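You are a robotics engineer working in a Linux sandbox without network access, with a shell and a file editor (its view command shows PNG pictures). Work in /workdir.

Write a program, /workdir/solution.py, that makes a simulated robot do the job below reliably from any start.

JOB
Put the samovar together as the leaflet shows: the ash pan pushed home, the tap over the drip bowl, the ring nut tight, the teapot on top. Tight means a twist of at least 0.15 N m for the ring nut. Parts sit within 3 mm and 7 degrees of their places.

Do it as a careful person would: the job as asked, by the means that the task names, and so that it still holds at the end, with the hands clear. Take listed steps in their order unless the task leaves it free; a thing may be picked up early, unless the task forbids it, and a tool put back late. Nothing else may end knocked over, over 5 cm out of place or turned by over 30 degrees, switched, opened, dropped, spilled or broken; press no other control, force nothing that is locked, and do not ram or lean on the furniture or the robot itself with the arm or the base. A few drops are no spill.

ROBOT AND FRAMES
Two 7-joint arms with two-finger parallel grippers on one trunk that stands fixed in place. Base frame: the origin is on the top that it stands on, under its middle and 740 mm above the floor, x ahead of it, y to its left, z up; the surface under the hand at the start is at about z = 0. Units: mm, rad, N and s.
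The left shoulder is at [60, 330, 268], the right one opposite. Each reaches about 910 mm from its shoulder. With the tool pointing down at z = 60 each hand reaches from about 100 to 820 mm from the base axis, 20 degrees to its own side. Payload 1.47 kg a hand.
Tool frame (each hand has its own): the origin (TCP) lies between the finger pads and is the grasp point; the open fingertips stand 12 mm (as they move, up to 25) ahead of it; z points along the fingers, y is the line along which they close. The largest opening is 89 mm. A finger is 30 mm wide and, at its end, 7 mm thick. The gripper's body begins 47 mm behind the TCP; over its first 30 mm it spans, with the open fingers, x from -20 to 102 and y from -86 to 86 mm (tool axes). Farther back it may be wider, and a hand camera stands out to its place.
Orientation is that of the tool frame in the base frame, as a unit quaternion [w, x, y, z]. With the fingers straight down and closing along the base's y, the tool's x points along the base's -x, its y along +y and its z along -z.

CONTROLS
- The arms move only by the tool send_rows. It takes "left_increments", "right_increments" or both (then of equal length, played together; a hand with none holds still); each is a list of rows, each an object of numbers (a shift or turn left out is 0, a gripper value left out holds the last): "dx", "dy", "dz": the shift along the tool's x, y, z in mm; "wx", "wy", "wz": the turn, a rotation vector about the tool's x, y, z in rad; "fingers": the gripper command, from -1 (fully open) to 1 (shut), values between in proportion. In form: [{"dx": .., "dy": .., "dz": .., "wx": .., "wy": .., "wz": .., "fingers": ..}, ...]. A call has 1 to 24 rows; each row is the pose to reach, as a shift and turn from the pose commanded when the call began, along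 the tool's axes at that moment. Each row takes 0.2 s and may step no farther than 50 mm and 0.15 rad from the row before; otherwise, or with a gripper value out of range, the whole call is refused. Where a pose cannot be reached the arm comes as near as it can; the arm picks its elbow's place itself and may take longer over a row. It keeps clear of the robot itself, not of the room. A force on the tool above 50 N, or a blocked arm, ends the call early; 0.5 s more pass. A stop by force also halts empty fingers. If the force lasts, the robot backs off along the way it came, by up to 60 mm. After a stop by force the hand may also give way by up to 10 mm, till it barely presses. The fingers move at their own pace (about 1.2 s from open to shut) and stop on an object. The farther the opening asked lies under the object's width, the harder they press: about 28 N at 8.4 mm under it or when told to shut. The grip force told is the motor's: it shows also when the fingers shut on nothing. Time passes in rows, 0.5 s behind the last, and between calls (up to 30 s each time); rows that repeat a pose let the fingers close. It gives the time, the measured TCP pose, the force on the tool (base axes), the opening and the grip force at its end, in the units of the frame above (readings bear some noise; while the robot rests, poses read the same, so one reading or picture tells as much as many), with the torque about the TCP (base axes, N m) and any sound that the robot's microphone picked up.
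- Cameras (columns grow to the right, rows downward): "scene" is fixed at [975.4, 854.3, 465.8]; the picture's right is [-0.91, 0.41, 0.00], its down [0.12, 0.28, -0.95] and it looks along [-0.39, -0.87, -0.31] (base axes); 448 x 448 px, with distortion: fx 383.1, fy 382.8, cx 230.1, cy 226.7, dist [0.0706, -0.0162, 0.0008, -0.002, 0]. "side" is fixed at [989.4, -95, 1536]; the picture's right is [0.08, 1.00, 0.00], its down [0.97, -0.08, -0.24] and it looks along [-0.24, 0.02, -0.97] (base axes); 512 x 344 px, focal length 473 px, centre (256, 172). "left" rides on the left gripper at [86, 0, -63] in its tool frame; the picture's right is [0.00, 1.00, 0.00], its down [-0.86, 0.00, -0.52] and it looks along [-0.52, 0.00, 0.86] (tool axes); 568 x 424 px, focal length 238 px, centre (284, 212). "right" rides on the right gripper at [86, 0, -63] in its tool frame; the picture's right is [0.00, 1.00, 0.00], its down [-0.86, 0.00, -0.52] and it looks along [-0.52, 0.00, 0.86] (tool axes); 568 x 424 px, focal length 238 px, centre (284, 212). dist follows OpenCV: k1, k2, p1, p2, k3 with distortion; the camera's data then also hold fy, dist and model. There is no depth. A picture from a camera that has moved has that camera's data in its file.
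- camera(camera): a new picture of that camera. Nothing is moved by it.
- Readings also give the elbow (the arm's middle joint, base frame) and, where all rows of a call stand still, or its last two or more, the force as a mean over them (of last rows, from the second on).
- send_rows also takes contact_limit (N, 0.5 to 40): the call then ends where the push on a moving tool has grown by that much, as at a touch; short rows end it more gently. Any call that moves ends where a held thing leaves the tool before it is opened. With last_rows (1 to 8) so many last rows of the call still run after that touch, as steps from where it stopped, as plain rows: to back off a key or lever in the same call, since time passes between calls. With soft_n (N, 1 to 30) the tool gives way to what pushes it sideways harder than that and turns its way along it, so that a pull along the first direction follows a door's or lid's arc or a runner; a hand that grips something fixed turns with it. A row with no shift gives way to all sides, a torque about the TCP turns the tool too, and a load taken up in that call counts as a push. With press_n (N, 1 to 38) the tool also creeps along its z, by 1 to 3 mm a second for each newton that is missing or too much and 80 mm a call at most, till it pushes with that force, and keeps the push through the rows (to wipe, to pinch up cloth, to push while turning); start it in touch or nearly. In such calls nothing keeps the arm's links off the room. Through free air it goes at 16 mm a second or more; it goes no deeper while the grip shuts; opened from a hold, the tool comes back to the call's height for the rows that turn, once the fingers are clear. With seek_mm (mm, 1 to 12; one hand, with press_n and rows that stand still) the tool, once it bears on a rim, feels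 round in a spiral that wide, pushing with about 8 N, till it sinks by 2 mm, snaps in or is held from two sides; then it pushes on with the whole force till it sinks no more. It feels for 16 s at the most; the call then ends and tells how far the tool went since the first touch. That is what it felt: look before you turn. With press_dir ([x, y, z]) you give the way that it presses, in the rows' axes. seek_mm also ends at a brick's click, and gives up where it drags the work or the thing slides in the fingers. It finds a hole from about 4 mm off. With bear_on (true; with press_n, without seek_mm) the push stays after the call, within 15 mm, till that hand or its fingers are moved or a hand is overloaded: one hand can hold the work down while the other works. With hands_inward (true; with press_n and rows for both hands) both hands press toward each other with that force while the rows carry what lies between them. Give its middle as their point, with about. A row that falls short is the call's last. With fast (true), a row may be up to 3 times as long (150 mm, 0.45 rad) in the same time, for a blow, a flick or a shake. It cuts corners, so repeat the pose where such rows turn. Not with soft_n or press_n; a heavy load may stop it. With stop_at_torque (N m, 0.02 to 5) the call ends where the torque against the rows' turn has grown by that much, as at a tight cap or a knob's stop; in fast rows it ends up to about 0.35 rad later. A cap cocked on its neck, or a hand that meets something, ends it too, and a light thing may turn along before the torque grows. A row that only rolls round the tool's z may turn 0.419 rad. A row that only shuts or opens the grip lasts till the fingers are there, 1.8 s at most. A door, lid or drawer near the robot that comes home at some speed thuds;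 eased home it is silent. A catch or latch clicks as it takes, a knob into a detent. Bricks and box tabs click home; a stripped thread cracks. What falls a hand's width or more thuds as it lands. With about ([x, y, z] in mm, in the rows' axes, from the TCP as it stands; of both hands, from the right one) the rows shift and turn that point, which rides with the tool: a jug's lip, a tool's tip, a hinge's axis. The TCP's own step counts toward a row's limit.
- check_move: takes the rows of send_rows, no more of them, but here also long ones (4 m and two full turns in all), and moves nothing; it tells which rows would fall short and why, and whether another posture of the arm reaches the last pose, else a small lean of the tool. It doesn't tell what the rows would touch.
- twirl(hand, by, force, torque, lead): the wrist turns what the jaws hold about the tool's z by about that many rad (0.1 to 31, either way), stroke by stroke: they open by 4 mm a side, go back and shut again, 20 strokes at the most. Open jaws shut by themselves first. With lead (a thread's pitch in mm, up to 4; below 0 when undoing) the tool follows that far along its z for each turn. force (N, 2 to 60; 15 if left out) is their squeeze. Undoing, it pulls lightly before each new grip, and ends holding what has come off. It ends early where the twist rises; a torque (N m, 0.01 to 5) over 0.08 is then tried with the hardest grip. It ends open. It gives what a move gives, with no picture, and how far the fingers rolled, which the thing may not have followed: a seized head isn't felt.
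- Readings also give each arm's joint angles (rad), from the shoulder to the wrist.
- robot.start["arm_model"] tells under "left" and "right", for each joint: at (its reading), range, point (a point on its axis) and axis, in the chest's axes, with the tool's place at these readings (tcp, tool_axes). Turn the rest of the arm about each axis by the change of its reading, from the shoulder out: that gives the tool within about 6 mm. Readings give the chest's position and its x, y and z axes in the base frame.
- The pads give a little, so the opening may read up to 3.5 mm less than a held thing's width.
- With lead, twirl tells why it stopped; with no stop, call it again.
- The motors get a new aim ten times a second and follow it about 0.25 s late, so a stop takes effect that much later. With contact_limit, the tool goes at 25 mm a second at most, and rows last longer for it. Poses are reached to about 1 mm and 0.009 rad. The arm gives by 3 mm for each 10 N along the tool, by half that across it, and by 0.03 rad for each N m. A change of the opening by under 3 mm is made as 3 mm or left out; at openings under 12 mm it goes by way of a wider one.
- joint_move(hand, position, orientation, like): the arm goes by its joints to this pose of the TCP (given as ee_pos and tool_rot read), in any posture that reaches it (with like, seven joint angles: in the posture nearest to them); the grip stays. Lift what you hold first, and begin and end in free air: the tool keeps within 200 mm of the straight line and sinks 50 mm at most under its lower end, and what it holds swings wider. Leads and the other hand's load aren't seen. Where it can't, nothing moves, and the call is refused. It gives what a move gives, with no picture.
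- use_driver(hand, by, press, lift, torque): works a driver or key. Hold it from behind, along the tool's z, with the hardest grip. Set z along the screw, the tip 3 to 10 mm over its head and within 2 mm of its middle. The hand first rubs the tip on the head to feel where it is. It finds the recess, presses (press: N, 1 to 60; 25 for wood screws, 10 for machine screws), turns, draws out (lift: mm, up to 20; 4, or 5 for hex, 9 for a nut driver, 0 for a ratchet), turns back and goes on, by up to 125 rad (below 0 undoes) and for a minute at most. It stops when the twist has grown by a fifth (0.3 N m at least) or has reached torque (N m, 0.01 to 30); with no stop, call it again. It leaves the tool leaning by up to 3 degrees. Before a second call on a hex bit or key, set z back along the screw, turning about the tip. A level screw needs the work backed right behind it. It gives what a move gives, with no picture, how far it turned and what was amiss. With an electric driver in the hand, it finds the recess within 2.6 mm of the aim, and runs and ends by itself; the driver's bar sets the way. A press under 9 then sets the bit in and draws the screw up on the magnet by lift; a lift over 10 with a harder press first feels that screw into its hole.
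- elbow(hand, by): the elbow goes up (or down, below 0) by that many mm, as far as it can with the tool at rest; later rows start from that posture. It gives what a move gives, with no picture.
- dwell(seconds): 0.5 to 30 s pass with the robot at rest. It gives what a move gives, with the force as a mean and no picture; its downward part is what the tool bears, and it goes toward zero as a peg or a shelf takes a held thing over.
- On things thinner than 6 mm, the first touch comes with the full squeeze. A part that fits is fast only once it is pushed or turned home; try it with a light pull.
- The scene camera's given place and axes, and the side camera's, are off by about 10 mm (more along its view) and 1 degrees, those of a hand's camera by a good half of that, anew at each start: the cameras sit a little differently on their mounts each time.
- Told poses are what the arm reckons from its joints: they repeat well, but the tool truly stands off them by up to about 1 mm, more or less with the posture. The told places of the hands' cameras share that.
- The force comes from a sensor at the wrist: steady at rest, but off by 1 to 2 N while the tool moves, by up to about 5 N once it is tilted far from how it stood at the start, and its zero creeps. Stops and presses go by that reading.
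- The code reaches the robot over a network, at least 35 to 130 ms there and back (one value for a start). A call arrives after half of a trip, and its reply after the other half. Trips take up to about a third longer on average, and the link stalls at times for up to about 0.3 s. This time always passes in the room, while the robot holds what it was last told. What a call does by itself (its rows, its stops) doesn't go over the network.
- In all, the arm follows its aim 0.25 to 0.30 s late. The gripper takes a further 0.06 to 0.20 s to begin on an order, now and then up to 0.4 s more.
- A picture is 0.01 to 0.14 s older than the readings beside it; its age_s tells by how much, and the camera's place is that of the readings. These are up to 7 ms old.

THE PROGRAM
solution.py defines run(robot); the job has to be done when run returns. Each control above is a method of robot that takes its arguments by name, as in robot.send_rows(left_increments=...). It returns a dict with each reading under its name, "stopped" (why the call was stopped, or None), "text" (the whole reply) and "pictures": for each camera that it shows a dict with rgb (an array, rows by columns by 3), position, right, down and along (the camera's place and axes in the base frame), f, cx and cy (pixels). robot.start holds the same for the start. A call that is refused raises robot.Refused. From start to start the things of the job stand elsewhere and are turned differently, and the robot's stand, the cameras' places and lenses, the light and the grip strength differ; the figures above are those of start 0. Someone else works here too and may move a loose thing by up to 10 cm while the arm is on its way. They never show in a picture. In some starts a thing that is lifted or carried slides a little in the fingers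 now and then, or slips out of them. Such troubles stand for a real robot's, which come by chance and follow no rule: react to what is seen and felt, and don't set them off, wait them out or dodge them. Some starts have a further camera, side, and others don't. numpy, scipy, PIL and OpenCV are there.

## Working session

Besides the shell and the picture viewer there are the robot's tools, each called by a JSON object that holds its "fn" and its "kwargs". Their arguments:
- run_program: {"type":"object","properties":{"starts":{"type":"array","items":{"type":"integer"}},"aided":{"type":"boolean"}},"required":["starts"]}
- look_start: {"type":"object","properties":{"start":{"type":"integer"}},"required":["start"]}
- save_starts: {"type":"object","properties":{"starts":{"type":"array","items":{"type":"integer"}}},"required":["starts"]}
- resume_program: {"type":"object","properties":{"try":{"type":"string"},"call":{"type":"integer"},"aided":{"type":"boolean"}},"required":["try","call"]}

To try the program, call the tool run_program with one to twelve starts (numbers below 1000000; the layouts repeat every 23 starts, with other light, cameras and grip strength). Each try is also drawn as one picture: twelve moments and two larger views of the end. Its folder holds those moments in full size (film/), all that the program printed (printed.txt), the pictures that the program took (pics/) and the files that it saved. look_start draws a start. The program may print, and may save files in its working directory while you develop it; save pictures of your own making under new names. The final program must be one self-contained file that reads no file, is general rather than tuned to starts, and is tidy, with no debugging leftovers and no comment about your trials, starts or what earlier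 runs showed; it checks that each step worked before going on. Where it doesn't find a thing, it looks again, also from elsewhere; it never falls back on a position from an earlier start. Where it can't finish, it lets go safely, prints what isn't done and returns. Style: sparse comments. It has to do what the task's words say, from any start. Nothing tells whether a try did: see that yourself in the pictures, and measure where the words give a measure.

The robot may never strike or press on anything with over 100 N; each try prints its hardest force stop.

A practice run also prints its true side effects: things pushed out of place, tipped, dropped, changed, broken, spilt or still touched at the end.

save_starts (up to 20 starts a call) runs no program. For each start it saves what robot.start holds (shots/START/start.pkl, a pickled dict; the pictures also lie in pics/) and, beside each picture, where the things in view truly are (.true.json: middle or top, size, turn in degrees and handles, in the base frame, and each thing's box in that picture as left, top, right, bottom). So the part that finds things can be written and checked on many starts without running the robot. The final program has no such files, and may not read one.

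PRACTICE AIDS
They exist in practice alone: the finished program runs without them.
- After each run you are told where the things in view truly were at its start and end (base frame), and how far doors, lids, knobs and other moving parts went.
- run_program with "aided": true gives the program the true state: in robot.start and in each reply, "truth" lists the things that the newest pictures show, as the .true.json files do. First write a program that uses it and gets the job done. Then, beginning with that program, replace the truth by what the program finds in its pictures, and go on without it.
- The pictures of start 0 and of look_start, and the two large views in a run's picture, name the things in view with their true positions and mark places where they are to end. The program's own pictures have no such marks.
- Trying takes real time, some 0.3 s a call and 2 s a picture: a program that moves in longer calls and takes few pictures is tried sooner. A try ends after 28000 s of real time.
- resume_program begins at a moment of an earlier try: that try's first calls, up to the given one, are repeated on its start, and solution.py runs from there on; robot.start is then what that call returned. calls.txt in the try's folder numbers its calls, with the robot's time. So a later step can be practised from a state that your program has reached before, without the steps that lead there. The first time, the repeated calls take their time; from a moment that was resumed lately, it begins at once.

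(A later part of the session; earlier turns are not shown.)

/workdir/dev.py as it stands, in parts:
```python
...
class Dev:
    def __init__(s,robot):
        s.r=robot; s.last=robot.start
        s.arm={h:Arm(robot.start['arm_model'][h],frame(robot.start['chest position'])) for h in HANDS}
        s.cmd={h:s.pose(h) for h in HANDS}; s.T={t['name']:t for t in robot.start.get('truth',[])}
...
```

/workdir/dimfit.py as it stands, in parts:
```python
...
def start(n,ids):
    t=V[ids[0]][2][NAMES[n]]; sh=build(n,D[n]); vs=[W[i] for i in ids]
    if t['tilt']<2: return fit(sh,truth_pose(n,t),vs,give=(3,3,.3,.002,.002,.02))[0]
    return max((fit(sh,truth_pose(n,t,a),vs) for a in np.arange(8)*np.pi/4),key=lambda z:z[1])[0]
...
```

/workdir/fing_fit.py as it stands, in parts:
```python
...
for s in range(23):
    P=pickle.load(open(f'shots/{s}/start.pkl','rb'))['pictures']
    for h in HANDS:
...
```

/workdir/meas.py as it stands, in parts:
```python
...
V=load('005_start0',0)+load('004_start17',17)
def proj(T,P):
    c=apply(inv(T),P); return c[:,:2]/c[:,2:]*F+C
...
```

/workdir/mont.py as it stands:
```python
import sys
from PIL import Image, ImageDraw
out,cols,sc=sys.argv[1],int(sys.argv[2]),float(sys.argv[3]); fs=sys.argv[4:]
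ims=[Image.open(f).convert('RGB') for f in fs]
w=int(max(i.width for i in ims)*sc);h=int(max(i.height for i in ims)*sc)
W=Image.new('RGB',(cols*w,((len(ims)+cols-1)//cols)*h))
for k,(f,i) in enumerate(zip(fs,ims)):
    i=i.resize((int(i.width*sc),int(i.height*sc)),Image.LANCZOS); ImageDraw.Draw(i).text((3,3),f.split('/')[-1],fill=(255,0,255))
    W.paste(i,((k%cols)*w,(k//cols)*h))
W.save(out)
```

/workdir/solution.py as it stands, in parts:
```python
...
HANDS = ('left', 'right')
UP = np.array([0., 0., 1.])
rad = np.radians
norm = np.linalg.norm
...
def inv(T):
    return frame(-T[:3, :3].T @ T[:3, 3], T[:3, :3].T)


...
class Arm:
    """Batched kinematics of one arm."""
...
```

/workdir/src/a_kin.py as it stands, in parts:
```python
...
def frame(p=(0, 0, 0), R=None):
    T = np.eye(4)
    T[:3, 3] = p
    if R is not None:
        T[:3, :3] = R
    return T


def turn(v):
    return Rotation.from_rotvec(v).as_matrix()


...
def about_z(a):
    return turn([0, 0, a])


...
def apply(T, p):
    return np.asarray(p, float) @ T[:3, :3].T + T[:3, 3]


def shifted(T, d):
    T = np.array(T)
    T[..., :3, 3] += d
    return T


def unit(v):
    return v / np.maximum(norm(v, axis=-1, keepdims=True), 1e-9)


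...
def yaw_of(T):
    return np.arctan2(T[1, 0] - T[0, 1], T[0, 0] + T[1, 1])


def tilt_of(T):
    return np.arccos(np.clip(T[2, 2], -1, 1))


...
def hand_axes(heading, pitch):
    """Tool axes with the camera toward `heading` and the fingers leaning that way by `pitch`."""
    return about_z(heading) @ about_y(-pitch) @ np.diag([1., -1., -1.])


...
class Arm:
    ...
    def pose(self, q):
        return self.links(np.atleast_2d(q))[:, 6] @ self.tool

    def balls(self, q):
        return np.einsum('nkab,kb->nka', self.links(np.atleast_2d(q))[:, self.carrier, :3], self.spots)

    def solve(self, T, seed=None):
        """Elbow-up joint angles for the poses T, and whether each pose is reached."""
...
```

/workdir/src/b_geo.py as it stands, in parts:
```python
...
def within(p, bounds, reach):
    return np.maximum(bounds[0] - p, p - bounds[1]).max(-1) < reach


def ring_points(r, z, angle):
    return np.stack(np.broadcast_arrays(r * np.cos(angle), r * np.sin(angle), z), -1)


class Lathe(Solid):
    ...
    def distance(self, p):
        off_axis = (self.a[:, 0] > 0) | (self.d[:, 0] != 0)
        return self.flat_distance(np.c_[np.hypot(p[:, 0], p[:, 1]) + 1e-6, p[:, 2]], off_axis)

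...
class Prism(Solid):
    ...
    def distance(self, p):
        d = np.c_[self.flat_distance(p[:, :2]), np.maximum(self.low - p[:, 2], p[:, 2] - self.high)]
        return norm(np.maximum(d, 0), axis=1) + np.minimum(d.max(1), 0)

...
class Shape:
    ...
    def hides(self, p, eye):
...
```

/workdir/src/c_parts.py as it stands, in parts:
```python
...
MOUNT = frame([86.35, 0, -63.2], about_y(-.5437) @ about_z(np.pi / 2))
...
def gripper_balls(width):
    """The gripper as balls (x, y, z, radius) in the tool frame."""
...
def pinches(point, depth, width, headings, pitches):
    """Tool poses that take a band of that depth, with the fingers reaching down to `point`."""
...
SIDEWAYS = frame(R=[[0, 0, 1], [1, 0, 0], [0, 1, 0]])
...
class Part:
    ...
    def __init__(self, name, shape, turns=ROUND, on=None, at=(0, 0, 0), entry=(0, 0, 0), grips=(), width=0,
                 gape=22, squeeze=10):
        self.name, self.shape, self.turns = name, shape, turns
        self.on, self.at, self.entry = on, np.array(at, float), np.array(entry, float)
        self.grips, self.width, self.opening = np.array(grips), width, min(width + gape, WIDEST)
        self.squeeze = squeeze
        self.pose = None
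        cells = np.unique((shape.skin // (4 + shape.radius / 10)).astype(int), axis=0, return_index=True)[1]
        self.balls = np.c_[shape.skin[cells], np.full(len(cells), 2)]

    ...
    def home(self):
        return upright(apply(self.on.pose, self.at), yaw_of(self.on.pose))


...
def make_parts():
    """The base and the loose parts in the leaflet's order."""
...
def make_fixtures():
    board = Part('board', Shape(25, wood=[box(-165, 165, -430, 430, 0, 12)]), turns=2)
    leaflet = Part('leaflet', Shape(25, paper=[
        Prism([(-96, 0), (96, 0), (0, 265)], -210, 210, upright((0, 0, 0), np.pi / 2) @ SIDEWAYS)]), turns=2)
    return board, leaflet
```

```bash
cd /workdir && cat > src/e_plan.py <<'E'


# ---------------------------------------------------------------- planning

FAR = 30.
BACK = 70
HOVER = 22


def carried(T, balls):
    return np.einsum('nab,kb->nka', T[:, :3, :3], balls[:, :3]) + T[:, None, :3, 3]


def backed(T, distance):
    return shifted(T, -distance * T[..., :3, 2])


def raised(T, height):
    return shifted(T, height * UP)


def strain(q):
    """How near postures come to stretched, singular or limited ones."""
    return (6 * (1 - q[..., 3]).clip(0) + .25 * abs(q[..., 4]) + 5 * (.4 - abs(q[..., 5])).clip(0)
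            + .05 * abs(q[..., 6]) + (abs(q[..., 6]) - 2.5).clip(0))


class Planner:
    """Chooses grips, viewpoints and paths that keep clear of everything whose pose is known."""

    def __init__(self, hands, things):
        self.hands, self.things = hands, things

    def known(self, *but):
        return [t for t in self.things if t.pose is not None and t not in but]

    def room(self, hand, q, width, things, target=None, load=None):
        """For each posture its spare room to each thing, to the table and to the other arm."""
        T, grip = hand.arm.pose(q), gripper_balls(width)
        p = np.concatenate([hand.arm.balls(q), carried(T, grip)], 1)
        r = np.r_[hand.arm.radii, grip[:, 3]]
        other = self.hands[hand is self.hands[0]]
        p2 = np.r_[other.arm.balls(other.q)[0], apply(other.pose, [(20, 0, -70), (0, 0, -20)])]
        gaps = [(norm(p[:, r > 15, None] - p2, axis=3) - r[r > 15, None] - np.r_[other.arm.radii, 95, 65])
                .min((1, 2)) - 20, (p[..., 2] - r - np.where(r > 15, 24, 0)).min(1)]
        if load:
            p, r = np.concatenate([p, carried(T @ hand.held, load.balls)], 1), np.r_[r, load.balls[:, 3]]
        for thing in things:
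            local, gap = apply(inv(thing.pose), p), np.full(p.shape[:2], FAR)
            near = within(local, thing.shape.bounds, r + FAR)
            if near.any():
                radii = np.broadcast_to(r, near.shape)[near]
                gap[near] = thing.shape.distance(local[near], radii + FAR) - radii
            gaps.append(gap.min(1) - (-1 if thing is target else thing.margin))
        return np.array(gaps).T.clip(None, FAR - 10)

    def rate(self, hand, legs, target=None):
        """Costs of alternative ways through legs of (poses, width, things); also the postures at the first leg."""
        first, ok = hand.arm.solve(legs[0][0])
        live = np.flatnonzero(ok)
        q, worst = first[live], np.zeros(len(live))
        for T, width, things in legs:
            if len(live):
                step, ok = hand.arm.solve(T[live], q)
                gaps = self.room(hand, step, width, things, target)
                ok &= (abs(step - q).max(1) < 1.2) & (gaps.min(1) > 0)
                worst = np.maximum(worst, strain(step) + (6 / (gaps.clip(0) + 3) - 6 / (FAR - 7)).sum(1))
                live, q, worst = live[ok], step[ok], worst[ok]
        cost = np.full(len(first), np.inf)
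        cost[live] = worst
        return cost, first

    def rate_takes(self, hand, part, T):
        legs = [(backed(T, d), part.opening, self.known()) for d in (0, 15, 32, 50, BACK)]
        return self.rate(hand, legs + [(raised(T, z), part.width, self.known(part)) for z in (25, 60)], part)[0]

    def rate_puts(self, hand, part, T, entry):
        things = self.known(part)
        legs = [(backed(T, d), part.width + 10, things) for d in (0, 20, 45, BACK)]
        legs += [(shifted(T, t * entry), part.width, things) for t in np.arange(1, 0, -25 / (norm(entry) + 1))[::-1]]
        return self.rate(hand, legs + [(raised(shifted(T, entry), HOVER), part.width, things)])[0]

    def takes(self, hand, part):
        """Tool poses (twin, grip) that take the part where it lies, and their costs."""
        T = part.twins(part.pose)[:, None] @ part.grips
        return T, self.rate_takes(hand, part, T.reshape(-1, 4, 4)).reshape(T.shape[:2]) + part.awkward

    def puts(self, hand, part, place, entry, grips):
        """The part's poses at `place` (twin), and the costs (twin, grip) of putting it there."""
        twins = part.twins(place)
        T = twins[:, None] @ grips
        return twins, self.rate_puts(hand, part, T.reshape(-1, 4, 4), entry).reshape(T.shape[:2])

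    def transfer(self, part, place, entry, takes=None):
        """The cheapest (cost, hand, tool pose) that takes the part so that it can be put at `place`."""
        best = np.inf, None, None
        for hand, (T, cost) in zip(self.hands, takes or [self.takes(hand, part) for hand in self.hands]):
            usable = np.isfinite(cost).any(0)
            if usable.any():
                cost = cost[:, usable] + self.puts(hand, part, place, entry, part.grips[usable])[1].min(0)
                if cost.min() < best[0]:
                    best = cost.min(), hand, T[:, usable].reshape(-1, 4, 4)[cost.argmin()]
        return best

    def viewpoint(self, hand, target, distance, part=None, besides=()):
        """The cheapest (cost, posture) for a picture of the target from a direction unlike `besides`."""
        R = np.array([hand_axes(rad(h), rad(p)) for h in range(0, 360, 30) for p in (-12, 3, 18, 45, 60, 72)])
        sight = R @ unit(MOUNT[:3, :3] @ [0, -.15, 1])
        eye = target - distance * sight
        T = np.array([frame(e - r @ MOUNT[:3, 3], r) for e, r in zip(eye, R)])
        q, ok = hand.arm.solve(T)
        cost = strain(q) + .4 * abs(q - hand.q).max(1) + 6 * (sight[:, 2] + .85).clip(0)
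        for other in besides:
            cost += 30 * (sight @ unit(target - other) - .78).clip(0)
        for thing in self.known(part):
            back = inv(thing.pose)
            for k in np.flatnonzero(ok):
                spots = target + 20 * ring_points(1, 0, np.arange(5) * 1.26) - 25 * sight[k]
                cost[k] += 5 * thing.shape.hides(apply(back, spots), apply(back, eye[k])).mean()
        ok[ok] = self.room(hand, q[ok], hand.width, self.known()).min(1) > 16
        cost[~ok] = np.inf
        return cost.min(), q[cost.argmin()]

    def route(self, hand, goal):
        """Postures that lead to the goal by straight moves of the joints, or None."""
        things, load = self.known(hand.load), hand.load
        ends = hand.arm.pose([hand.q, goal])
        stops, seeds = [], []
        for T, q in zip(ends, (hand.q, goal)):
            inward = unit((hand.arm.shoulder - T[:3, 3]) * [1, 1, 0])
            for lift, pull in product((70, 150, 250, 360), (0, 90, 200)):
                stops.append(shifted(T, lift * UP + pull * inward))
                seeds.append(q)
        q, ok = hand.arm.solve(stops, np.array(seeds))
        nodes = np.r_[[hand.q, goal], q[ok & (np.array(stops)[:, 2, 3] < 700)]]
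        spare = self.room(hand, nodes, hand.width, things, load=load).min(1)
        cost = 1 + abs(nodes[:, None] - nodes).max(2) + .1 * norm(nodes[:, None] - nodes, axis=2)
        blocked = np.r_[False, False, spare[2:] < 15]
        cost[blocked], cost[:, blocked] = np.inf, np.inf
        while True:
            length, before = dijkstra(cost, indices=1, return_predecessors=True)
            if not np.isfinite(length[0]):
                return None
            path = [0]
            while path[-1] != 1:
                path.append(before[path[-1]])
            for a, b in zip(path, path[1:]):
                if not self.passable(hand, nodes[a], nodes[b], spare[[a, b]], things):
                    cost[a, b] = cost[b, a] = np.inf
                    break
            else:
                return nodes[path[1:]]

    def passable(self, hand, a, b, spare, things):
        t = np.linspace(0, 1, int(25 * abs(b - a).sum() ** .7) + 6)[:, None]
        q = a + t * (b - a)
        T = hand.arm.pose(q)
        p = T[:, :3, 3]
        stray = norm(p - p[0] - t * (p[-1] - p[0]), axis=1).max()
        if stray > 170 or p[:, 2].min() < min(p[[0, -1], 2]) - 35 or p[:, 0].min() < min(230, *p[[0, -1], 0]) - 1:
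            return False
        if hand.load:
            lean = np.arccos((T @ hand.held)[:, 2, 2].clip(-1, 1))
            if lean.max() > max(lean[[0, -1]]) + .4:
                return False
        need = np.min([15 + 0 * t[:, 0], spare[0] - 1 + .25 * norm(p - p[0], axis=1),
                       spare[1] - 1 + .25 * norm(p - p[-1], axis=1)], 0)
        return bool((self.room(hand, q, hand.width, things, load=hand.load).min(1) >= need).all())
E
python3 - <<'E'
s=open('/workdir/src/c_parts.py').read()
s=s.replace('''                 gape=22, squeeze=10):''','''                 gape=22, squeeze=10, margin=4, stiffness=1):''')
s=s.replace('''        self.squeeze = squeeze
''','''        self.squeeze, self.margin = squeeze, margin
        self.awkward = stiffness * np.array([2.5 * np.arccos(-G[2, 2]) ** 2 for G in grips])
''')
s=s.replace("0, 12)]), turns=2)","0, 12)]), turns=2, margin=0)").replace("@ SIDEWAYS)]), turns=2)\n    return board","@ SIDEWAYS)]), turns=2, margin=8)\n    return board")
open('/workdir/src/c_parts.py','w').write(s)
E
cat > offl.py <<'E'
for f in('a_kin','b_geo','c_parts','d_see','e_plan'): exec(open(f'src/{f}.py').read())
import pickle,json,glob,sys,time
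np.set_printoptions(precision=2,suppress=True,linewidth=170)
TN={'samovar base':('samovar base',(42.7,0,128)),'ash pan':('ash pan',(0,16.7,17)),'drip bowl':('drip bowl',(0,0,16)),'sealing ring':('sealing ring',(0,0,4)),'samovar tank':('samovar tank',(22.5,0,59)),'tap key':('tap key',(0,0,26)),'tank lid':('tank lid',(0,0,15)),'ring nut':('ring nut',(0,0,9)),'crown':('samovar crown',(0,0,20)),'teapot':('small teapot',(0,0,33)),'infuser':('tea infuser',(0,0,23)),'teapot lid':('teapot lid',(0,0,21.5)),'leaflet':('samovar leaflet',(0,0,132.5))}
def truths(s):
    T={}
    for f in sorted(glob.glob(f'shots/{s}/pics/*.true.json')):
        for t in json.load(open(f))['things']: T[t['name']]=t
    return T
def tpose(name,t,board=None):
    c=np.array(t['centre'],float); d=0
    if board is not None and t['tilt']>2:
        l=apply(inv(board),c); d=(0 if l[0]>0 else np.pi) if abs(l[0])-165>abs(l[1])-430 else np.sign(l[1])*np.pi/2
    R=turn(rad(t['tilt'])*np.array([-np.sin(d),np.cos(d),0]))@about_z(rad(t['yaw']-90))
    return frame(c-R@TN[name][1],R)
if __name__=='__main__':
  for s in range(23):
    T=truths(s); print(s,[ (k[:12],[int(x) for x in t['centre']],t['yaw'],t['tilt']) for k,t in T.items() if k in('samovar base','samovar leaflet','turkish delight box') or 'board' in k or k not in [v[0] for v in TN.values()]+['dried mint box','fruit leather pack']])
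E
python3 offl.py; python3 -c "
import json; print(json.load(open('/workdir/shots/0/pics/000_side.true.json'))['things'][0])"
```

```text
0 [('samovar base', [592, -75, 140], 90.0, 0), ('turkish deli', [286, 210, 11], -174.0, 0), ('samovar leaf', [284, -315, 133], 95.0, 0)]
1 [('samovar base', [593, -125, 140], 90.0, 0), ('samovar leaf', [259, -346, 133], 85.0, 0), ('turkish deli', [286, 160, 11], -174.0, 0)]
2 [('samovar base', [643, -25, 140], 90.0, 0), ('samovar leaf', [556, -287, 108], 139.0, 108), ('turkish deli', [336, 260, 11], -174.0, 0)]
3 [('samovar base', [594, -135, 140], 90.0, 0), ('turkish deli', [286, 160, 11], -174.0, 0), ('samovar leaf', [255, -368, 133], 95.0, 0)]
4 [('samovar base', [542, -75, 140], 90.0, 0), ('samovar leaf', [235, -323, 133], 87.0, 0), ('turkish deli', [236, 210, 11], -174.0, 0), ('samovar boar', [530, -75, 14], 90.0, 0)]
5 [('samovar base', [592, 175, 140], 90.0, 0), ('turkish deli', [286, 460, 11], -174.0, 0), ('samovar leaf', [236, -51, 133], 98.0, 0), ('samovar boar', [580, 175, 14], 90.0, 0)]
6 [('samovar base', [593, -118, 140], 90.0, 0), ('turkish deli', [286, 160, 11], -174.0, 0), ('samovar leaf', [226, -349, 133], 91.0, 0)]
7 [('samovar base', [593, -125, 140], 90.0, 0), ('turkish deli', [286, 160, 11], -174.0, 0), ('samovar leaf', [253, -379, 133], 80.0, 0)]
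8 [('samovar base', [592, -125, 140], 90.0, 0), ('turkish deli', [286, 160, 11], -174.0, 0), ('samovar leaf', [234, -371, 133], 89.0, 0)]
9 [('samovar base', [592, -175, 140], 90.0, 0), ('turkish deli', [286, 110, 11], -174.0, 0), ('samovar leaf', [312, -492, 81], 82.0, 101)]
10 [('samovar base', [543, -175, 140], 90.0, 0), ('turkish deli', [236, 110, 11], -174.0, 0), ('samovar leaf', [260, -435, 133], 90.0, 0), ('samovar boar', [530, -175, 14], 90.0, 0)]
11 [('samovar base', [543, -175, 140], 90.0, 0), ('samovar boar', [530, -175, 14], 90.0, 0), ('samovar leaf', [234, -416, 133], 92.0, 0), ('turkish deli', [236, 110, 11], -174.0, 0)]
12 [('samovar base', [542, -125, 140], 90.0, 0), ('turkish deli', [236, 160, 11], -174.0, 0), ('samovar leaf', [236, -348, 133], 85.0, 0)]
13 [('samovar base', [593, -175, 140], 90.0, 0), ('samovar leaf', [266, -423, 133], 96.0, 0), ('turkish deli', [286, 110, 11], -174.0, 0)]
14 [('samovar base', [503, -83, 140], -82.0, 0), ('samovar leaf', [234, -317, 133], 90.0, 0), ('turkish deli', [236, 210, 11], -174.0, 0), ('samovar boar', [530, -75, 14], 90.0, 0)]
15 [('samovar base', [549, -171, 140], 90.0, 0), ('turkish deli', [236, 110, 11], -174.0, 0), ('samovar boar', [536, -171, 14], 90.0, 0), ('samovar leaf', [231, -420, 133], 86.0, 0)]
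16 [('samovar base', [554, -80, 140], 89.0, 0), ('turkish deli', [236, 210, 11], -174.0, 0), ('samovar leaf', [234, -330, 133], 92.0, 0)]
17 [('samovar base', [593, -75, 140], 90.0, 0), ('samovar leaf', [262, -331, 133], 85.0, 0), ('turkish deli', [286, 210, 11], -174.0, 0)]
18 [('samovar base', [697, -205, 140], -1.0, 0), ('turkish deli', [286, 160, 11], -174.0, 0), ('samovar leaf', [263, -353, 133], 90.0, 0)]
19 [('samovar base', [488, -167, 140], -98.0, 0), ('samovar leaf', [246, -425, 133], 89.0, 0), ('samovar boar', [530, -175, 14], 90.0, 0), ('turkish deli', [236, 110, 11], -174.0, 0)]
20 [('samovar base', [479, -60, 140], 89.0, 0), ('turkish deli', [236, 210, 11], -174.0, 0), ('samovar leaf', [231, -317, 133], 93.0, 0), ('samovar boar', [530, -75, 14], 90.0, 0)]
21 [('samovar base', [646, -173, 140], 90.0, 0), ('samovar leaf', [294, -431, 133], 92.0, 0), ('turkish deli', [336, 110, 11], -174.0, 0)]
22 [('samovar base', [598, -121, 140], 91.0, 0), ('turkish deli', [286, 160, 11], -174.0, 0), ('samovar leaf', [256, -383, 133], 100.0, 0)]
{'name': 'samovar base', 'centre': [592.0, -75.0, 140.0], 'size': [140.0, 195.0, 256.0], 'yaw': 90.0, 'tilt': 0, 'foot_top_z': [12.0, 268.0], 'box': [229, 115, 274, 188]}
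```

```bash
cd /workdir && cat > plan_test.py <<'E'
exec(open('offl.py').read().replace("__name__=='__main__'","False"))
class H:
    def __init__(s,name,S):
        s.name=name; s.arm=Arm(S['arm_model'][name],frame(S['chest position'])); s.load=None; s.width=WIDEST
        s.pose=frame(s.arm.shoulder+[260,90*np.sign(s.arm.shoulder[1]),230],hand_axes(0,0)); s.q=s.arm.solve(s.pose)[0][0]
def setup(s):
    S=pickle.load(open(f'shots/{s}/start.pkl','rb')); T=truths(s)
    base,parts=make_parts(); board,leaflet=make_fixtures()
    d=T['turkish delight box']['centre']; board.pose=frame([d[0]+294,d[1]-285,0])
    for p in [base,leaflet]+parts:
        if TN[p.name][0] in T: p.pose=tpose(p.name,T[TN[p.name][0]],board.pose)
    if tilt_of(leaflet.pose)>.1: leaflet.pose=None
    hands=[H(h,S) for h in HANDS]; return Planner(hands,[board,leaflet,base]+parts),base,parts
if __name__=='__main__':
  for s in map(int,sys.argv[1:]):
    P,base,parts=setup(s); out=[]; t0=time.time(); base.margin=1
    for p in parts:
        if p.pose is None: out.append('?'); p.pose=p.home(); continue
        takes=[P.takes(h,p) for h in P.hands]
        place,entry=p.home(),p.entry
        if p.name=='sealing ring': place,entry=raised(place,155),entry-155*UP
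        c,h,T=P.transfer(p,place,entry,takes)
        if h is None: out.append(f"{p.name[-6:]}:RELAY({min(t[1].min() for t in takes):.0f})")
        else:
            G=inv(p.pose)@T; out.append(f"{p.name[-6:]}:{h.name[0]}{np.degrees(np.arctan2(G[2,0],-G[2,2])):.0f}/{c:.0f}")
        p.pose=p.home(); p.margin=1
    print(s,' '.join(out),round(time.time()-t0),flush=True)
E
export OMP_NUM_THREADS=1 OPENBLAS_NUM_THREADS=1; (python3 plan_test.py 0 1 2 3 4 5 6 7 8 9 10 11 > o1.txt 2>&1 & python3 plan_test.py 12 13 14 15 16 17 18 19 20 21 22 > o2.txt 2>&1; wait); cat o1.txt o2.txt
```

```text
<string>:68: RuntimeWarning: invalid value encountered in arccos
0 sh pan:l-15/2 p bowl:l15/1 g ring:r30/1 r tank:r45/3 ap key:RELAY(0) nk lid:l-15/2 ng nut:r30/1 crown:r0/0 teapot:r-15/0 nfuser:l15/1 ot lid:r15/1 4
1 sh pan:RELAY(1) p bowl:r45/2 g ring:r0/1 r tank:r45/3 ap key:RELAY(0) nk lid:r-15/2 ng nut:r0/1 crown:r0/0 teapot:r0/0 nfuser:r15/1 ot lid:l30/1 4
2 sh pan:l-15/4 p bowl:l60/4 g ring:r15/1 r tank:r45/3 ap key:RELAY(inf) nk lid:l-15/2 ng nut:r0/1 crown:r15/0 teapot:r15/0 nfuser:l30/1 ot lid:l45/2 4
3 sh pan:r-15/1 p bowl:r-30/1 g ring:r0/1 r tank:r45/3 ap key:RELAY(1) nk lid:l-15/2 ng nut:r0/1 crown:r0/0 teapot:r0/0 nfuser:r30/1 ot lid:l45/2 4
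4 sh pan:l-15/1 p bowl:r-15/0 g ring:r0/1 r tank:r45/3 ap key:RELAY(0) nk lid:r15/2 ng nut:r0/1 crown:r0/0 teapot:r0/0 nfuser:l15/1 ot lid:l15/0 5
5 sh pan:l-15/1 p bowl:l45/2 g ring:r15/1 r tank:l45/3 ap key:RELAY(0) nk lid:l-15/2 ng nut:r15/1 crown:l15/0 teapot:l0/0 nfuser:l0/1 ot lid:l15/0 4
6 sh pan:l-15/3 p bowl:r15/1 g ring:r0/1 r tank:r45/3 ap key:RELAY(0) nk lid:r15/2 ng nut:r30/1 crown:r0/0 teapot:r0/0 nfuser:r0/1 ot lid:l30/1 4
7 sh pan:l-15/1 p bowl:l60/4 g ring:r30/1 r tank:r45/3 ap key:RELAY(1) nk lid:l15/2 ng nut:r0/1 crown:r0/0 teapot:r0/0 nfuser:l30/1 ot lid:l30/1 4
8 sh pan:RELAY(1) p bowl:r-15/0 g ring:r0/1 r tank:r45/3 ap key:RELAY(0) nk lid:r15/2 ng nut:r0/1 crown:r0/0 teapot:r0/0 nfuser:l30/1 ot lid:l30/1 4
9 sh pan:r-15/1 p bowl:r-15/1 g ring:r30/1 r tank:r45/3 ap key:RELAY(0) nk lid:r15/2 ng nut:r0/1 crown:r0/0 teapot:r0/0 nfuser:r30/1 ot lid:r15/0 4
10 sh pan:RELAY(1) p bowl:r-15/0 g ring:r15/1 r tank:r45/3 ap key:RELAY(0) nk lid:r15/2 ng nut:r0/1 crown:r0/0 teapot:r0/0 nfuser:r15/1 ot lid:r0/0 5
11 sh pan:r-15/2 p bowl:r30/1 g ring:r15/1 r tank:r45/3 ap key:RELAY(0) nk lid:r-15/2 ng nut:r0/1 crown:r-0/0 teapot:r0/0 nfuser:r15/1 ot lid:r15/1 5
<string>:68: RuntimeWarning: invalid value encountered in arccos
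12 sh pan:r-15/1 p bowl:r-15/0 g ring:r0/1 r tank:r45/3 ap key:RELAY(0) nk lid:r-15/2 ng nut:r0/1 crown:r0/0 teapot:r0/0 nfuser:r15/1 ot lid:l30/1 5
13 sh pan:r-15/1 p bowl:r-15/1 g ring:r0/1 r tank:r45/3 ap key:RELAY(0) nk lid:r-15/2 ng nut:r0/1 crown:r0/0 teapot:r0/0 nfuser:r15/1 ot lid:l30/1 4
14 sh pan:RELAY(1) p bowl:l30/1 g ring:r0/1 r tank:r45/3 ap key:RELAY(0) nk lid:r15/2 ng nut:r0/1 crown:r-0/0 teapot:r-15/0 nfuser:r15/1 ot lid:l30/1 4
15 sh pan:RELAY(1) p bowl:r-15/0 g ring:r0/1 r tank:r45/3 ap key:RELAY(0) nk lid:r-15/2 ng nut:r0/1 crown:r0/0 teapot:r0/0 nfuser:r15/1 ot lid:l30/1 4
16 sh pan:RELAY(1) p bowl:l15/0 g ring:r0/1 r tank:r45/3 ap key:RELAY(0) nk lid:r15/2 ng nut:r0/1 crown:r0/0 teapot:r0/0 nfuser:l15/1 ot lid:l15/0 4
17 sh pan:RELAY(1) p bowl:l15/1 g ring:r0/1 r tank:r45/3 ap key:RELAY(0) nk lid:l-15/2 ng nut:r0/1 crown:r0/0 teapot:r15/0 nfuser:l30/1 ot lid:l30/1 4
18 sh pan:RELAY(1) p bowl:RELAY(0) g ring:r-15/1 r tank:r45/3 ap key:RELAY(0) nk lid:r0/2 ng nut:r15/1 crown:r15/1 teapot:r30/1 nfuser:r30/1 ot lid:r30/2 4
19 sh pan:RELAY(1) p bowl:r0/0 g ring:r-15/1 r tank:r45/3 ap key:RELAY(1) nk lid:r15/2 ng nut:r0/1 crown:r-0/0 teapot:r0/0 nfuser:r0/1 ot lid:r15/0 5
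20 sh pan:RELAY(1) p bowl:r-15/0 g ring:r15/1 r tank:r45/3 ap key:RELAY(0) nk lid:l-15/2 ng nut:r30/1 crown:r0/0 teapot:r0/0 nfuser:l15/1 ot lid:l15/0 4
21 sh pan:r-15/2 p bowl:l60/6 g ring:r15/1 r tank:r45/3 ap key:RELAY(inf) nk lid:r15/2 ng nut:r0/1 crown:r0/0 teapot:r15/0 nfuser:r30/1 ot lid:l45/2 4
22 sh pan:r-15/1 p bowl:l-30/2 g ring:r0/1 r tank:r45/3 ap key:RELAY(0) nk lid:r-15/2 ng nut:r0/1 crown:r0/0 teapot:r0/0 nfuser:r15/1 ot lid:l45/2 4
```

```bash
cd /workdir && sed -i 's/np.arccos(-G\[2, 2\]) \*\* 2/np.arctan2(G[2, 0], -G[2, 2]) ** 2/' src/c_parts.py && cat > t.py <<'E'
exec(open('plan_test.py').read().replace("__name__=='__main__'","False"))
P,base,parts=setup(0); base.margin=1
for p in parts[:4]: p.pose=p.home(); p.margin=1
key=parts[4]; tank=parts[3]
for pitch in (0,15,30,45,60,75):
  for zl in (34,40):
    G=pinches((0,0,zl),16,6,[90],[pitch])[0]; out=[]
    for w in (6,14):
        b=gripper_balls(w); p=apply(inv(tank.pose)@key.home()@G,b[:,:3]); d=tank.shape.distance(p,b[:,3]+30)-b[:,3]; out.append((d.min().round(1),b[d.argmin()].round().tolist()))
    print(pitch,zl,out)
for s in (1,8,10,16,20):
    P,base,parts=setup(s); pan=parts[0]; base.margin=1
    print(s,pan.pose[:3,3],np.degrees(yaw_of(pan.pose)))
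    for h in P.hands:
        print('  take',P.takes(h,pan)[1].reshape(6,7)[[1,4]].round().tolist(),'put',P.puts(h,pan,pan.home(),pan.entry,pan.grips)[1].reshape(6,7)[[1,4]].round().tolist())
E
python3 t.py
```

```text
0 [('samovar base', [592, -75, 140], 90.0, 0), ('turkish deli', [286, 210, 11], -174.0, 0), ('samovar leaf', [284, -315, 133], 95.0, 0)]
1 [('samovar base', [593, -125, 140], 90.0, 0), ('samovar leaf', [259, -346, 133], 85.0, 0), ('turkish deli', [286, 160, 11], -174.0, 0)]
2 [('samovar base', [643, -25, 140], 90.0, 0), ('samovar leaf', [556, -287, 108], 139.0, 108), ('turkish deli', [336, 260, 11], -174.0, 0)]
3 [('samovar base', [594, -135, 140], 90.0, 0), ('turkish deli', [286, 160, 11], -174.0, 0), ('samovar leaf', [255, -368, 133], 95.0, 0)]
4 [('samovar base', [542, -75, 140], 90.0, 0), ('samovar leaf', [235, -323, 133], 87.0, 0), ('turkish deli', [236, 210, 11], -174.0, 0), ('samovar boar', [530, -75, 14], 90.0, 0)]
5 [('samovar base', [592, 175, 140], 90.0, 0), ('turkish deli', [286, 460, 11], -174.0, 0), ('samovar leaf', [236, -51, 133], 98.0, 0), ('samovar boar', [580, 175, 14], 90.0, 0)]
6 [('samovar base', [593, -118, 140], 90.0, 0), ('turkish deli', [286, 160, 11], -174.0, 0), ('samovar leaf', [226, -349, 133], 91.0, 0)]
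7 [('samovar base', [593, -125, 140], 90.0, 0), ('turkish deli', [286, 160, 11], -174.0, 0), ('samovar leaf', [253, -379, 133], 80.0, 0)]
8 [('samovar base', [592, -125, 140], 90.0, 0), ('turkish deli', [286, 160, 11], -174.0, 0), ('samovar leaf', [234, -371, 133], 89.0, 0)]
9 [('samovar base', [592, -175, 140], 90.0, 0), ('turkish deli', [286, 110, 11], -174.0, 0), ('samovar leaf', [312, -492, 81], 82.0, 101)]
10 [('samovar base', [543, -175, 140], 90.0, 0), ('turkish deli', [236, 110, 11], -174.0, 0), ('samovar leaf', [260, -435, 133], 90.0, 0), ('samovar boar', [530, -175, 14], 90.0, 0)]
11 [('samovar base', [543, -175, 140], 90.0, 0), ('samovar boar', [530, -175, 14], 90.0, 0), ('samovar leaf', [234, -416, 133], 92.0, 0), ('turkish deli', [236, 110, 11], -174.0, 0)]
12 [('samovar base', [542, -125, 140], 90.0, 0), ('turkish deli', [236, 160, 11], -174.0, 0), ('samovar leaf', [236, -348, 133], 85.0, 0)]
13 [('samovar base', [593, -175, 140], 90.0, 0), ('samovar leaf', [266, -423, 133], 96.0, 0), ('turkish deli', [286, 110, 11], -174.0, 0)]
14 [('samovar base', [503, -83, 140], -82.0, 0), ('samovar leaf', [234, -317, 133], 90.0, 0), ('turkish deli', [236, 210, 11], -174.0, 0), ('samovar boar', [530, -75, 14], 90.0, 0)]
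15 [('samovar base', [549, -171, 140], 90.0, 0), ('turkish deli', [236, 110, 11], -174.0, 0), ('samovar boar', [536, -171, 14], 90.0, 0), ('samovar leaf', [231, -420, 133], 86.0, 0)]
16 [('samovar base', [554, -80, 140], 89.0, 0), ('turkish deli', [236, 210, 11], -174.0, 0), ('samovar leaf', [234, -330, 133], 92.0, 0)]
17 [('samovar base', [593, -75, 140], 90.0, 0), ('samovar leaf', [262, -331, 133], 85.0, 0), ('turkish deli', [286, 210, 11], -174.0, 0)]
18 [('samovar base', [697, -205, 140], -1.0, 0), ('turkish deli', [286, 160, 11], -174.0, 0), ('samovar leaf', [263, -353, 133], 90.0, 0)]
19 [('samovar base', [488, -167, 140], -98.0, 0), ('samovar leaf', [246, -425, 133], 89.0, 0), ('samovar boar', [530, -175, 14], 90.0, 0), ('turkish deli', [236, 110, 11], -174.0, 0)]
20 [('samovar base', [479, -60, 140], 89.0, 0), ('turkish deli', [236, 210, 11], -174.0, 0), ('samovar leaf', [231, -317, 133], 93.0, 0), ('samovar boar', [530, -75, 14], 90.0, 0)]
21 [('samovar base', [646, -173, 140], 90.0, 0), ('samovar leaf', [294, -431, 133], 92.0, 0), ('turkish deli', [336, 110, 11], -174.0, 0)]
22 [('samovar base', [598, -121, 140], 91.0, 0), ('turkish deli', [286, 160, 11], -174.0, 0), ('samovar leaf', [256, -383, 133], 100.0, 0)]
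0 34 [(np.float64(-2.5), [-7.0, -29.0, -36.0, 9.0]), (np.float64(-6.4), [-7.0, -33.0, -36.0, 9.0])]
0 40 [(np.float64(0.8), [-7.0, -29.0, -36.0, 9.0]), (np.float64(-1.4), [-7.0, -33.0, -36.0, 9.0])]
15 34 [(np.float64(-0.9), [-7.0, -46.0, -43.0, 9.0]), (np.float64(-4.1), [-7.0, -33.0, -36.0, 9.0])]
15 40 [(np.float64(2.5), [-7.0, -29.0, -36.0, 9.0]), (np.float64(-0.2), [-7.0, -33.0, -36.0, 9.0])]
30 34 [(np.float64(-5.8), [-7.0, -46.0, -43.0, 9.0]), (np.float64(-5.0), [-7.0, -49.0, -43.0, 9.0])]
30 40 [(np.float64(0.2), [-7.0, -46.0, -43.0, 9.0]), (np.float64(-0.3), [-7.0, -33.0, -36.0, 9.0])]
45 34 [(np.float64(-5.8), [-7.0, -46.0, -43.0, 9.0]), (np.float64(-8.1), [-7.0, -49.0, -43.0, 9.0])]
45 40 [(np.float64(-5.7), [-7.0, -46.0, -43.0, 9.0]), (np.float64(-7.6), [-7.0, -49.0, -43.0, 9.0])]
60 34 [(np.float64(-6.2), [7.0, -46.0, -43.0, 9.0]), (np.float64(-8.4), [7.0, -49.0, -43.0, 9.0])]
60 40 [(np.float64(-6.2), [7.0, -46.0, -43.0, 9.0]), (np.float64(-8.2), [7.0, -49.0, -43.0, 9.0])]
75 34 [(np.float64(-2.8), [7.0, -46.0, -43.0, 9.0]), (np.float64(-4.8), [7.0, -49.0, -43.0, 9.0])]
75 40 [(np.float64(-2.8), [7.0, -46.0, -43.0, 9.0]), (np.float64(-4.8), [7.0, -49.0, -43.0, 9.0])]
1 [717.66 192.84  12.  ] -146.0
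  take [[inf, inf, 3.0, 1.0, 2.0, 3.0, inf], [2.0, 1.0, 3.0, inf, inf, inf, inf]] put [[inf, inf, inf, inf, inf, inf, inf], [inf, inf, inf, inf, inf, inf, inf]]
  take [[inf, inf, inf, inf, inf, inf, inf], [inf, inf, inf, inf, inf, inf, inf]] put [[inf, inf, inf, inf, inf, inf, inf], [inf, inf, inf, inf, inf, inf, inf]]
8 [595.   19.3  12. ] 0.0
  take [[2.0, 1.0, 1.0, 1.0, 3.0, inf, inf], [3.0, 1.0, 1.0, 1.0, 2.0, 3.0, 4.0]] put [[inf, inf, inf, inf, inf, inf, inf], [inf, inf, inf, inf, inf, inf, inf]]
  take [[inf, inf, 1.0, 1.0, inf, inf, inf], [inf, 1.0, 1.0, inf, inf, inf, inf]] put [[inf, inf, inf, inf, inf, inf, inf], [inf, inf, inf, inf, inf, inf, inf]]
10 [574.7 -33.   12. ] 90.00000000000001
  take [[inf, inf, 1.0, 1.0, inf, inf, inf], [inf, 1.0, 1.0, inf, inf, inf, inf]] put [[inf, 1.0, inf, inf, inf, inf, inf], [inf, inf, inf, inf, inf, inf, inf]]
  take [[inf, inf, 1.0, 1.0, 2.0, inf, inf], [2.0, 1.0, 1.0, inf, inf, inf, inf]] put [[inf, 1.0, inf, inf, inf, inf, inf], [inf, inf, inf, inf, inf, inf, inf]]
16 [568.51  54.39  12.  ] -81.0
  take [[inf, 1.0, 1.0, 1.0, 2.0, 4.0, inf], [inf, 1.0, 1.0, 1.0, inf, inf, inf]] put [[inf, inf, inf, inf, inf, inf, inf], [inf, inf, inf, inf, inf, inf, inf]]
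  take [[inf, inf, 1.0, inf, inf, inf, inf], [inf, inf, 1.0, inf, inf, inf, inf]] put [[inf, inf, inf, inf, inf, inf, inf], [inf, inf, inf, inf, inf, inf, inf]]
20 [545.   69.3  12. ] 0.0
  take [[2.0, 1.0, 1.0, 1.0, 2.0, inf, inf], [2.0, 1.0, 1.0, 1.0, 2.0, 3.0, 4.0]] put [[inf, inf, inf, inf, inf, inf, inf], [inf, inf, inf, inf, inf, inf, inf]]
  take [[inf, inf, 1.0, inf, inf, inf, inf], [inf, inf, 1.0, inf, inf, inf, inf]] put [[inf, inf, inf, inf, inf, inf, inf], [inf, inf, inf, inf, inf, inf, inf]]
```

```bash
cd /workdir && python3 - <<'E'
s=open('offl.py').read(); open('offl.py','w').write(s[:s.index("if __name__")])
E
cat > t.py <<'E'
exec(open('meas.py').read().replace("__name__=='__main__'","False"))
best=[]
for i,v in enumerate(V):
    if v and 'samovar leaflet' in v[2]:
        t=v[2]['samovar leaflet']; T=frame(np.array(t['centre'])*[1,1,0],about_z(rad(t['yaw']-90)))
        P=apply(T,[[0,-210,265],[0,210,265],[96,210,0],[96,-210,0]]); u=proj(v[1],P); z=apply(inv(v[1]),P)[:,2]
        if z.min()>20:
            m=np.zeros((424,568),np.uint8); cv2.fillConvexPoly(m,u.astype(np.int32),1); best.append((int(m.sum()),i,u))
best.sort(key=lambda z:-z[0]); print([b[:2] for b in best[:8]])
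ims=[]
for a,i,u in best[:2]:
    H=cv2.getPerspectiveTransform(u.astype(np.float32),np.float32([[0,0],[1050,0],[1050,700],[0,700]])); ims.append(cv2.warpPerspective(V[i][0],H,(1050,700),flags=cv2.INTER_CUBIC))
cv2.imwrite('v/a.png',ims[0][...,::-1]); cv2.imwrite('v/b.png',ims[1][...,::-1])
E
python3 t.py
```

```text
[(57766, 27), (53148, 8), (52789, 68), (49103, 69), (48462, 7), (44387, 70), (40197, 10), (38974, 25)]
```

View /workdir/v/a.png

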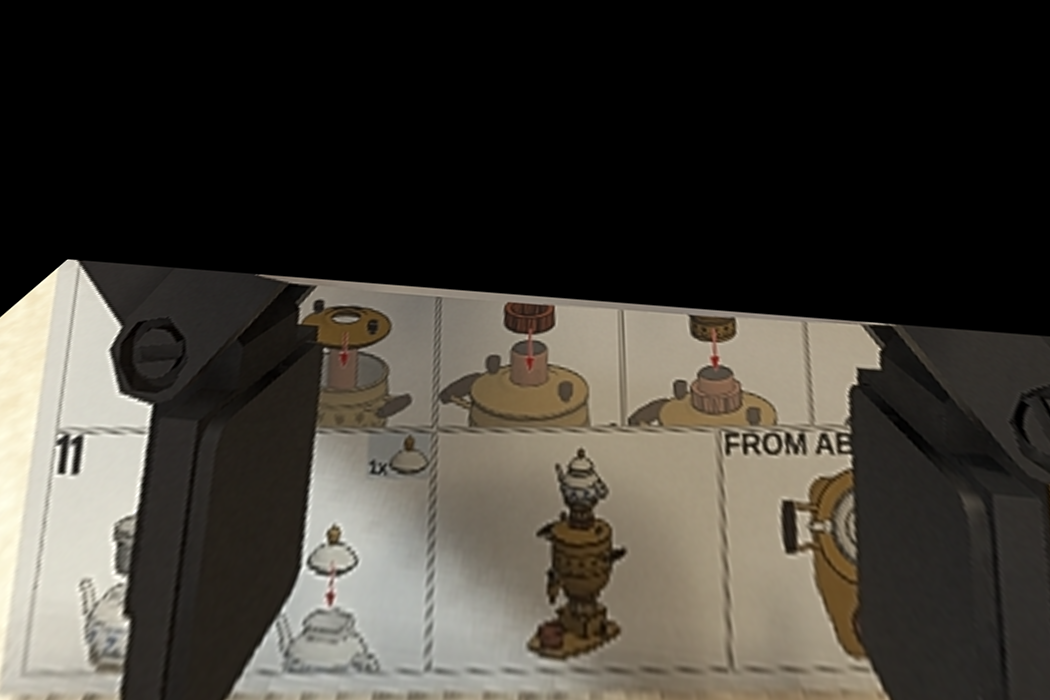

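```bash
cd /workdir && ls runs/003_start0/pics | grep png | tr '\n' ' '; ls -t v | head -30 | tr '\n' ' '; python3 mont.py v/a.png 4 0.5 runs/003_start0/pics/*right.png
```

```text
000_left.png 000_right.png 000_scene.png 000_side.png 005_right.png 007_right.png 009_right.png 012_right.png 014_right.png 017_right.png b.png a.png dim_cap.pkl dim_infuser.pkl dim_teapot.pkl dim_lid.pkl dim_crown.pkl dim_nut.pkl dim_ring.pkl dim_bowl.pkl dim_key.pkl dim_tank.pkl dim_pan.pkl dim_base.pkl side3.png side2.png side1.png side0.png 
```

View /workdir/v/a.png

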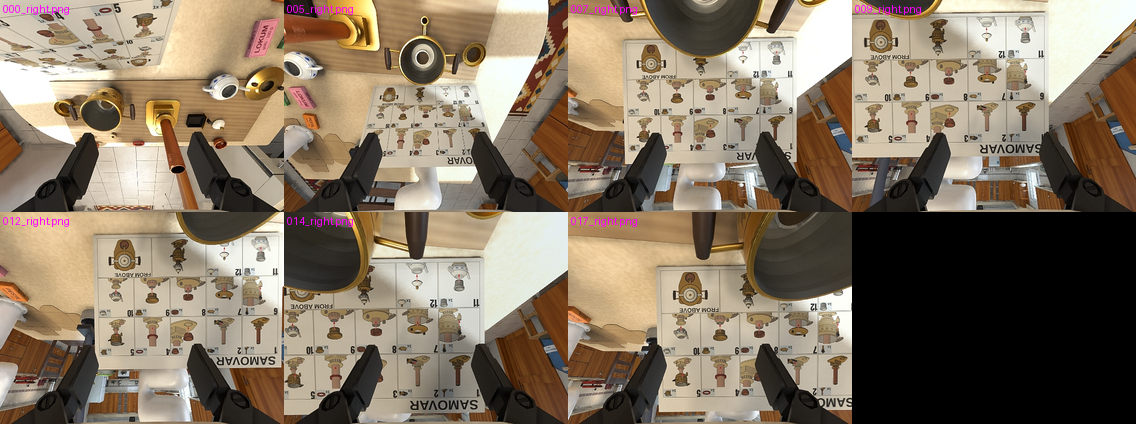

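```bash
cd /workdir && python3 - <<'E'
import cv2,numpy as np
def c(f,x,y,r): 
    im=cv2.imread(f'runs/003_start0/pics/{f}_right.png')[y-r:y+r,x-r:x+r][::-1,::-1]; return cv2.resize(im,(420,420),interpolation=cv2.INTER_CUBIC)
cv2.imwrite('v/a.png',np.hstack([c('017',250,162,48),c('014',335,235,50),c('009',170,62,42)]))
E
```

```text
(no output)
```

View /workdir/v/a.png

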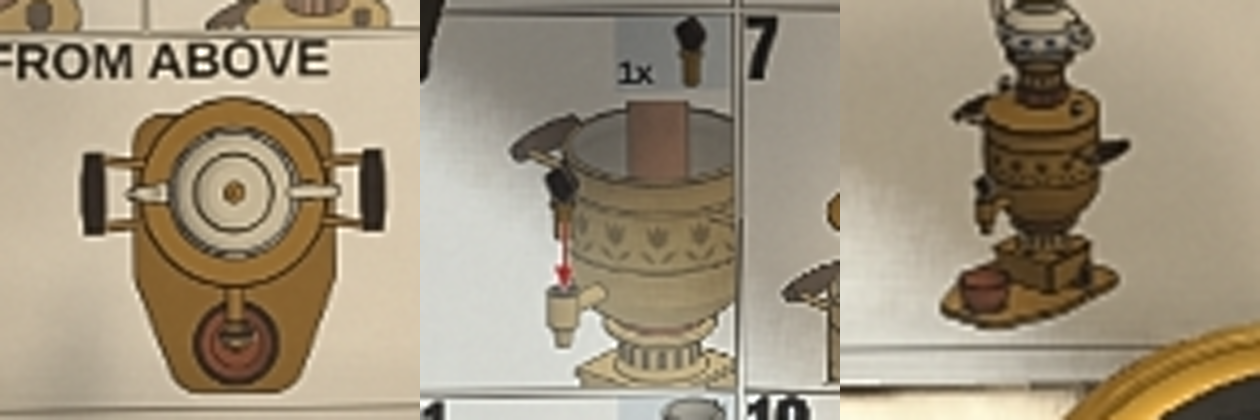

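```bash
cd /workdir && cat > t.py <<'E'
exec(open('plan_test.py').read().replace("__name__=='__main__'","False"))
for s in range(23):
    P,base,parts=setup(s); pan=parts[0]; base.margin=1; out=[]
    H=pan.home()
    for p in parts[1:]:
        pts=np.concatenate([apply(H@frame([0,y,0]),pan.balls[:,:3]) for y in (0,40,75)]); d=p.shape.distance(apply(inv(p.pose),pts),np.full(len(pts),40.)).min()
        if d<25: out.append((p.name,round(d),apply(inv(base.pose),p.pose[:3,3])[:2].round().tolist()))
    why=[]
    for h in P.hands:
      for k in (8,9,33,34):
        T=H@pan.grips[k]; Ts=np.array([T,backed(T,BACK),shifted(T,H[:3,:3]@pan.entry),raised(shifted(T,H[:3,:3]@pan.entry),HOVER)]); q,ok=h.arm.solve(Ts); th=P.known(pan); g=P.room(h,q,20,th).min(0)
        why.append('ik' if not ok.all() else 'ok' if g.min()>0 else (['arm','floor']+[t.name[-6:] for t in th])[g.argmin()]+f'{g.min():.0f}')
    print(s,out,*why)
E
python3 t.py
```

```text
0 [] ok r base-13 ok r base-0 ok r base-16 ik ikTraceback (most recent call last):
  File "/workdir/t.py", line 3, in <module>
    P,base,parts=setup(s); pan=parts[0]; base.margin=1; out=[]
                 ~~~~~^^^
  File "<string>", line 13, in setup
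TypeError: 'numpy.ndarray' object is not callable
```

```bash
cd /workdir && sed -i 's/H=pan.home()/HH=pan.home()/; s/apply(H@/apply(HH@/; s/T=H@/T=HH@/; s/H\[:3,:3\]@pan/HH[:3,:3]@pan/g' t.py && python3 t.py
```

```text
0 [] ok r base-13 ok r base-0 ok r base-16 ik ik
1 [('infuser', 5, [30.0, 159.0])] nfuser-10 r base-14 nfuser-9 nfuser-12 nfuser-10 r base-13 eaflet-45 ik
2 [] ok r base-13 teapot-6 teapot-11 ik r base-17 ik ik
3 [] ok r base-14 teapot-6 teapot-11 ok r base-13 eaflet-12 ik
4 [] ok r base-13 teapot-6 teapot-11 ok r base-18 ik ik
5 [] ok r base-13 teapot-6 teapot-11 ik ik ik ik
6 [] ok r base-13 ok r base-0 ok r base-13 ik ik
7 [] ok r base-13 teapot-6 teapot-11 ok r base-13 eaflet-11 ik
8 [('teapot', 15, [-51.0, 179.0])] teapot-5 r base-14 teapot-10 teapot-16 teapot-5 r base-13 eaflet-30 ik
9 [] ok r base-13 ok r base-0 ok r base-14 ok ik
10 [] ok r base-13 teapot-5 teapot-9 ok r base-14 teapot-5 teapot-9
11 [('teapot', 16, [-96.0, 158.0])] ok r base-14 ok teapot-2 ok r base-13 ok teapot-2
12 [] ok r base-14 ok teapot-2 ok r base-14 ok ik
13 [] ok r base-14 ok r base-0 ok r base-13 ok ik
14 [] ik ik ik ik ok r base-13 ok r base-0
15 [('teapot', 20, [-81.0, 159.0])] teapot-4 r base-13 teapot-10 teapot-14 teapot-4 r base-14 teapot-10 teapot-14
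16 [('teapot', 5, [-79.0, 150.0])] teapot-12 r base-13 teapot-10 teapot-12 teapot-12 r base-18 ik ik
17 [] ok r base-14 teapot-6 teapot-11 ok r base-16 ik ik
18 [] ik ik ik ik ik ik ik ik
19 [] ik ik ik ik r tank-22 r tank-23 r tank-24 r tank-46
20 [('teapot', -3, [7.0, 182.0])] teapot-13 r base-14 teapot-15 teapot-16 teapot-13 r base-24 teapot-15 ik
21 [] ok r base-13 teapot-6 teapot-10 ok r base-13 ik ik
22 [] ok r base-14 ok r base-0 ok r base-13 ik ik
```

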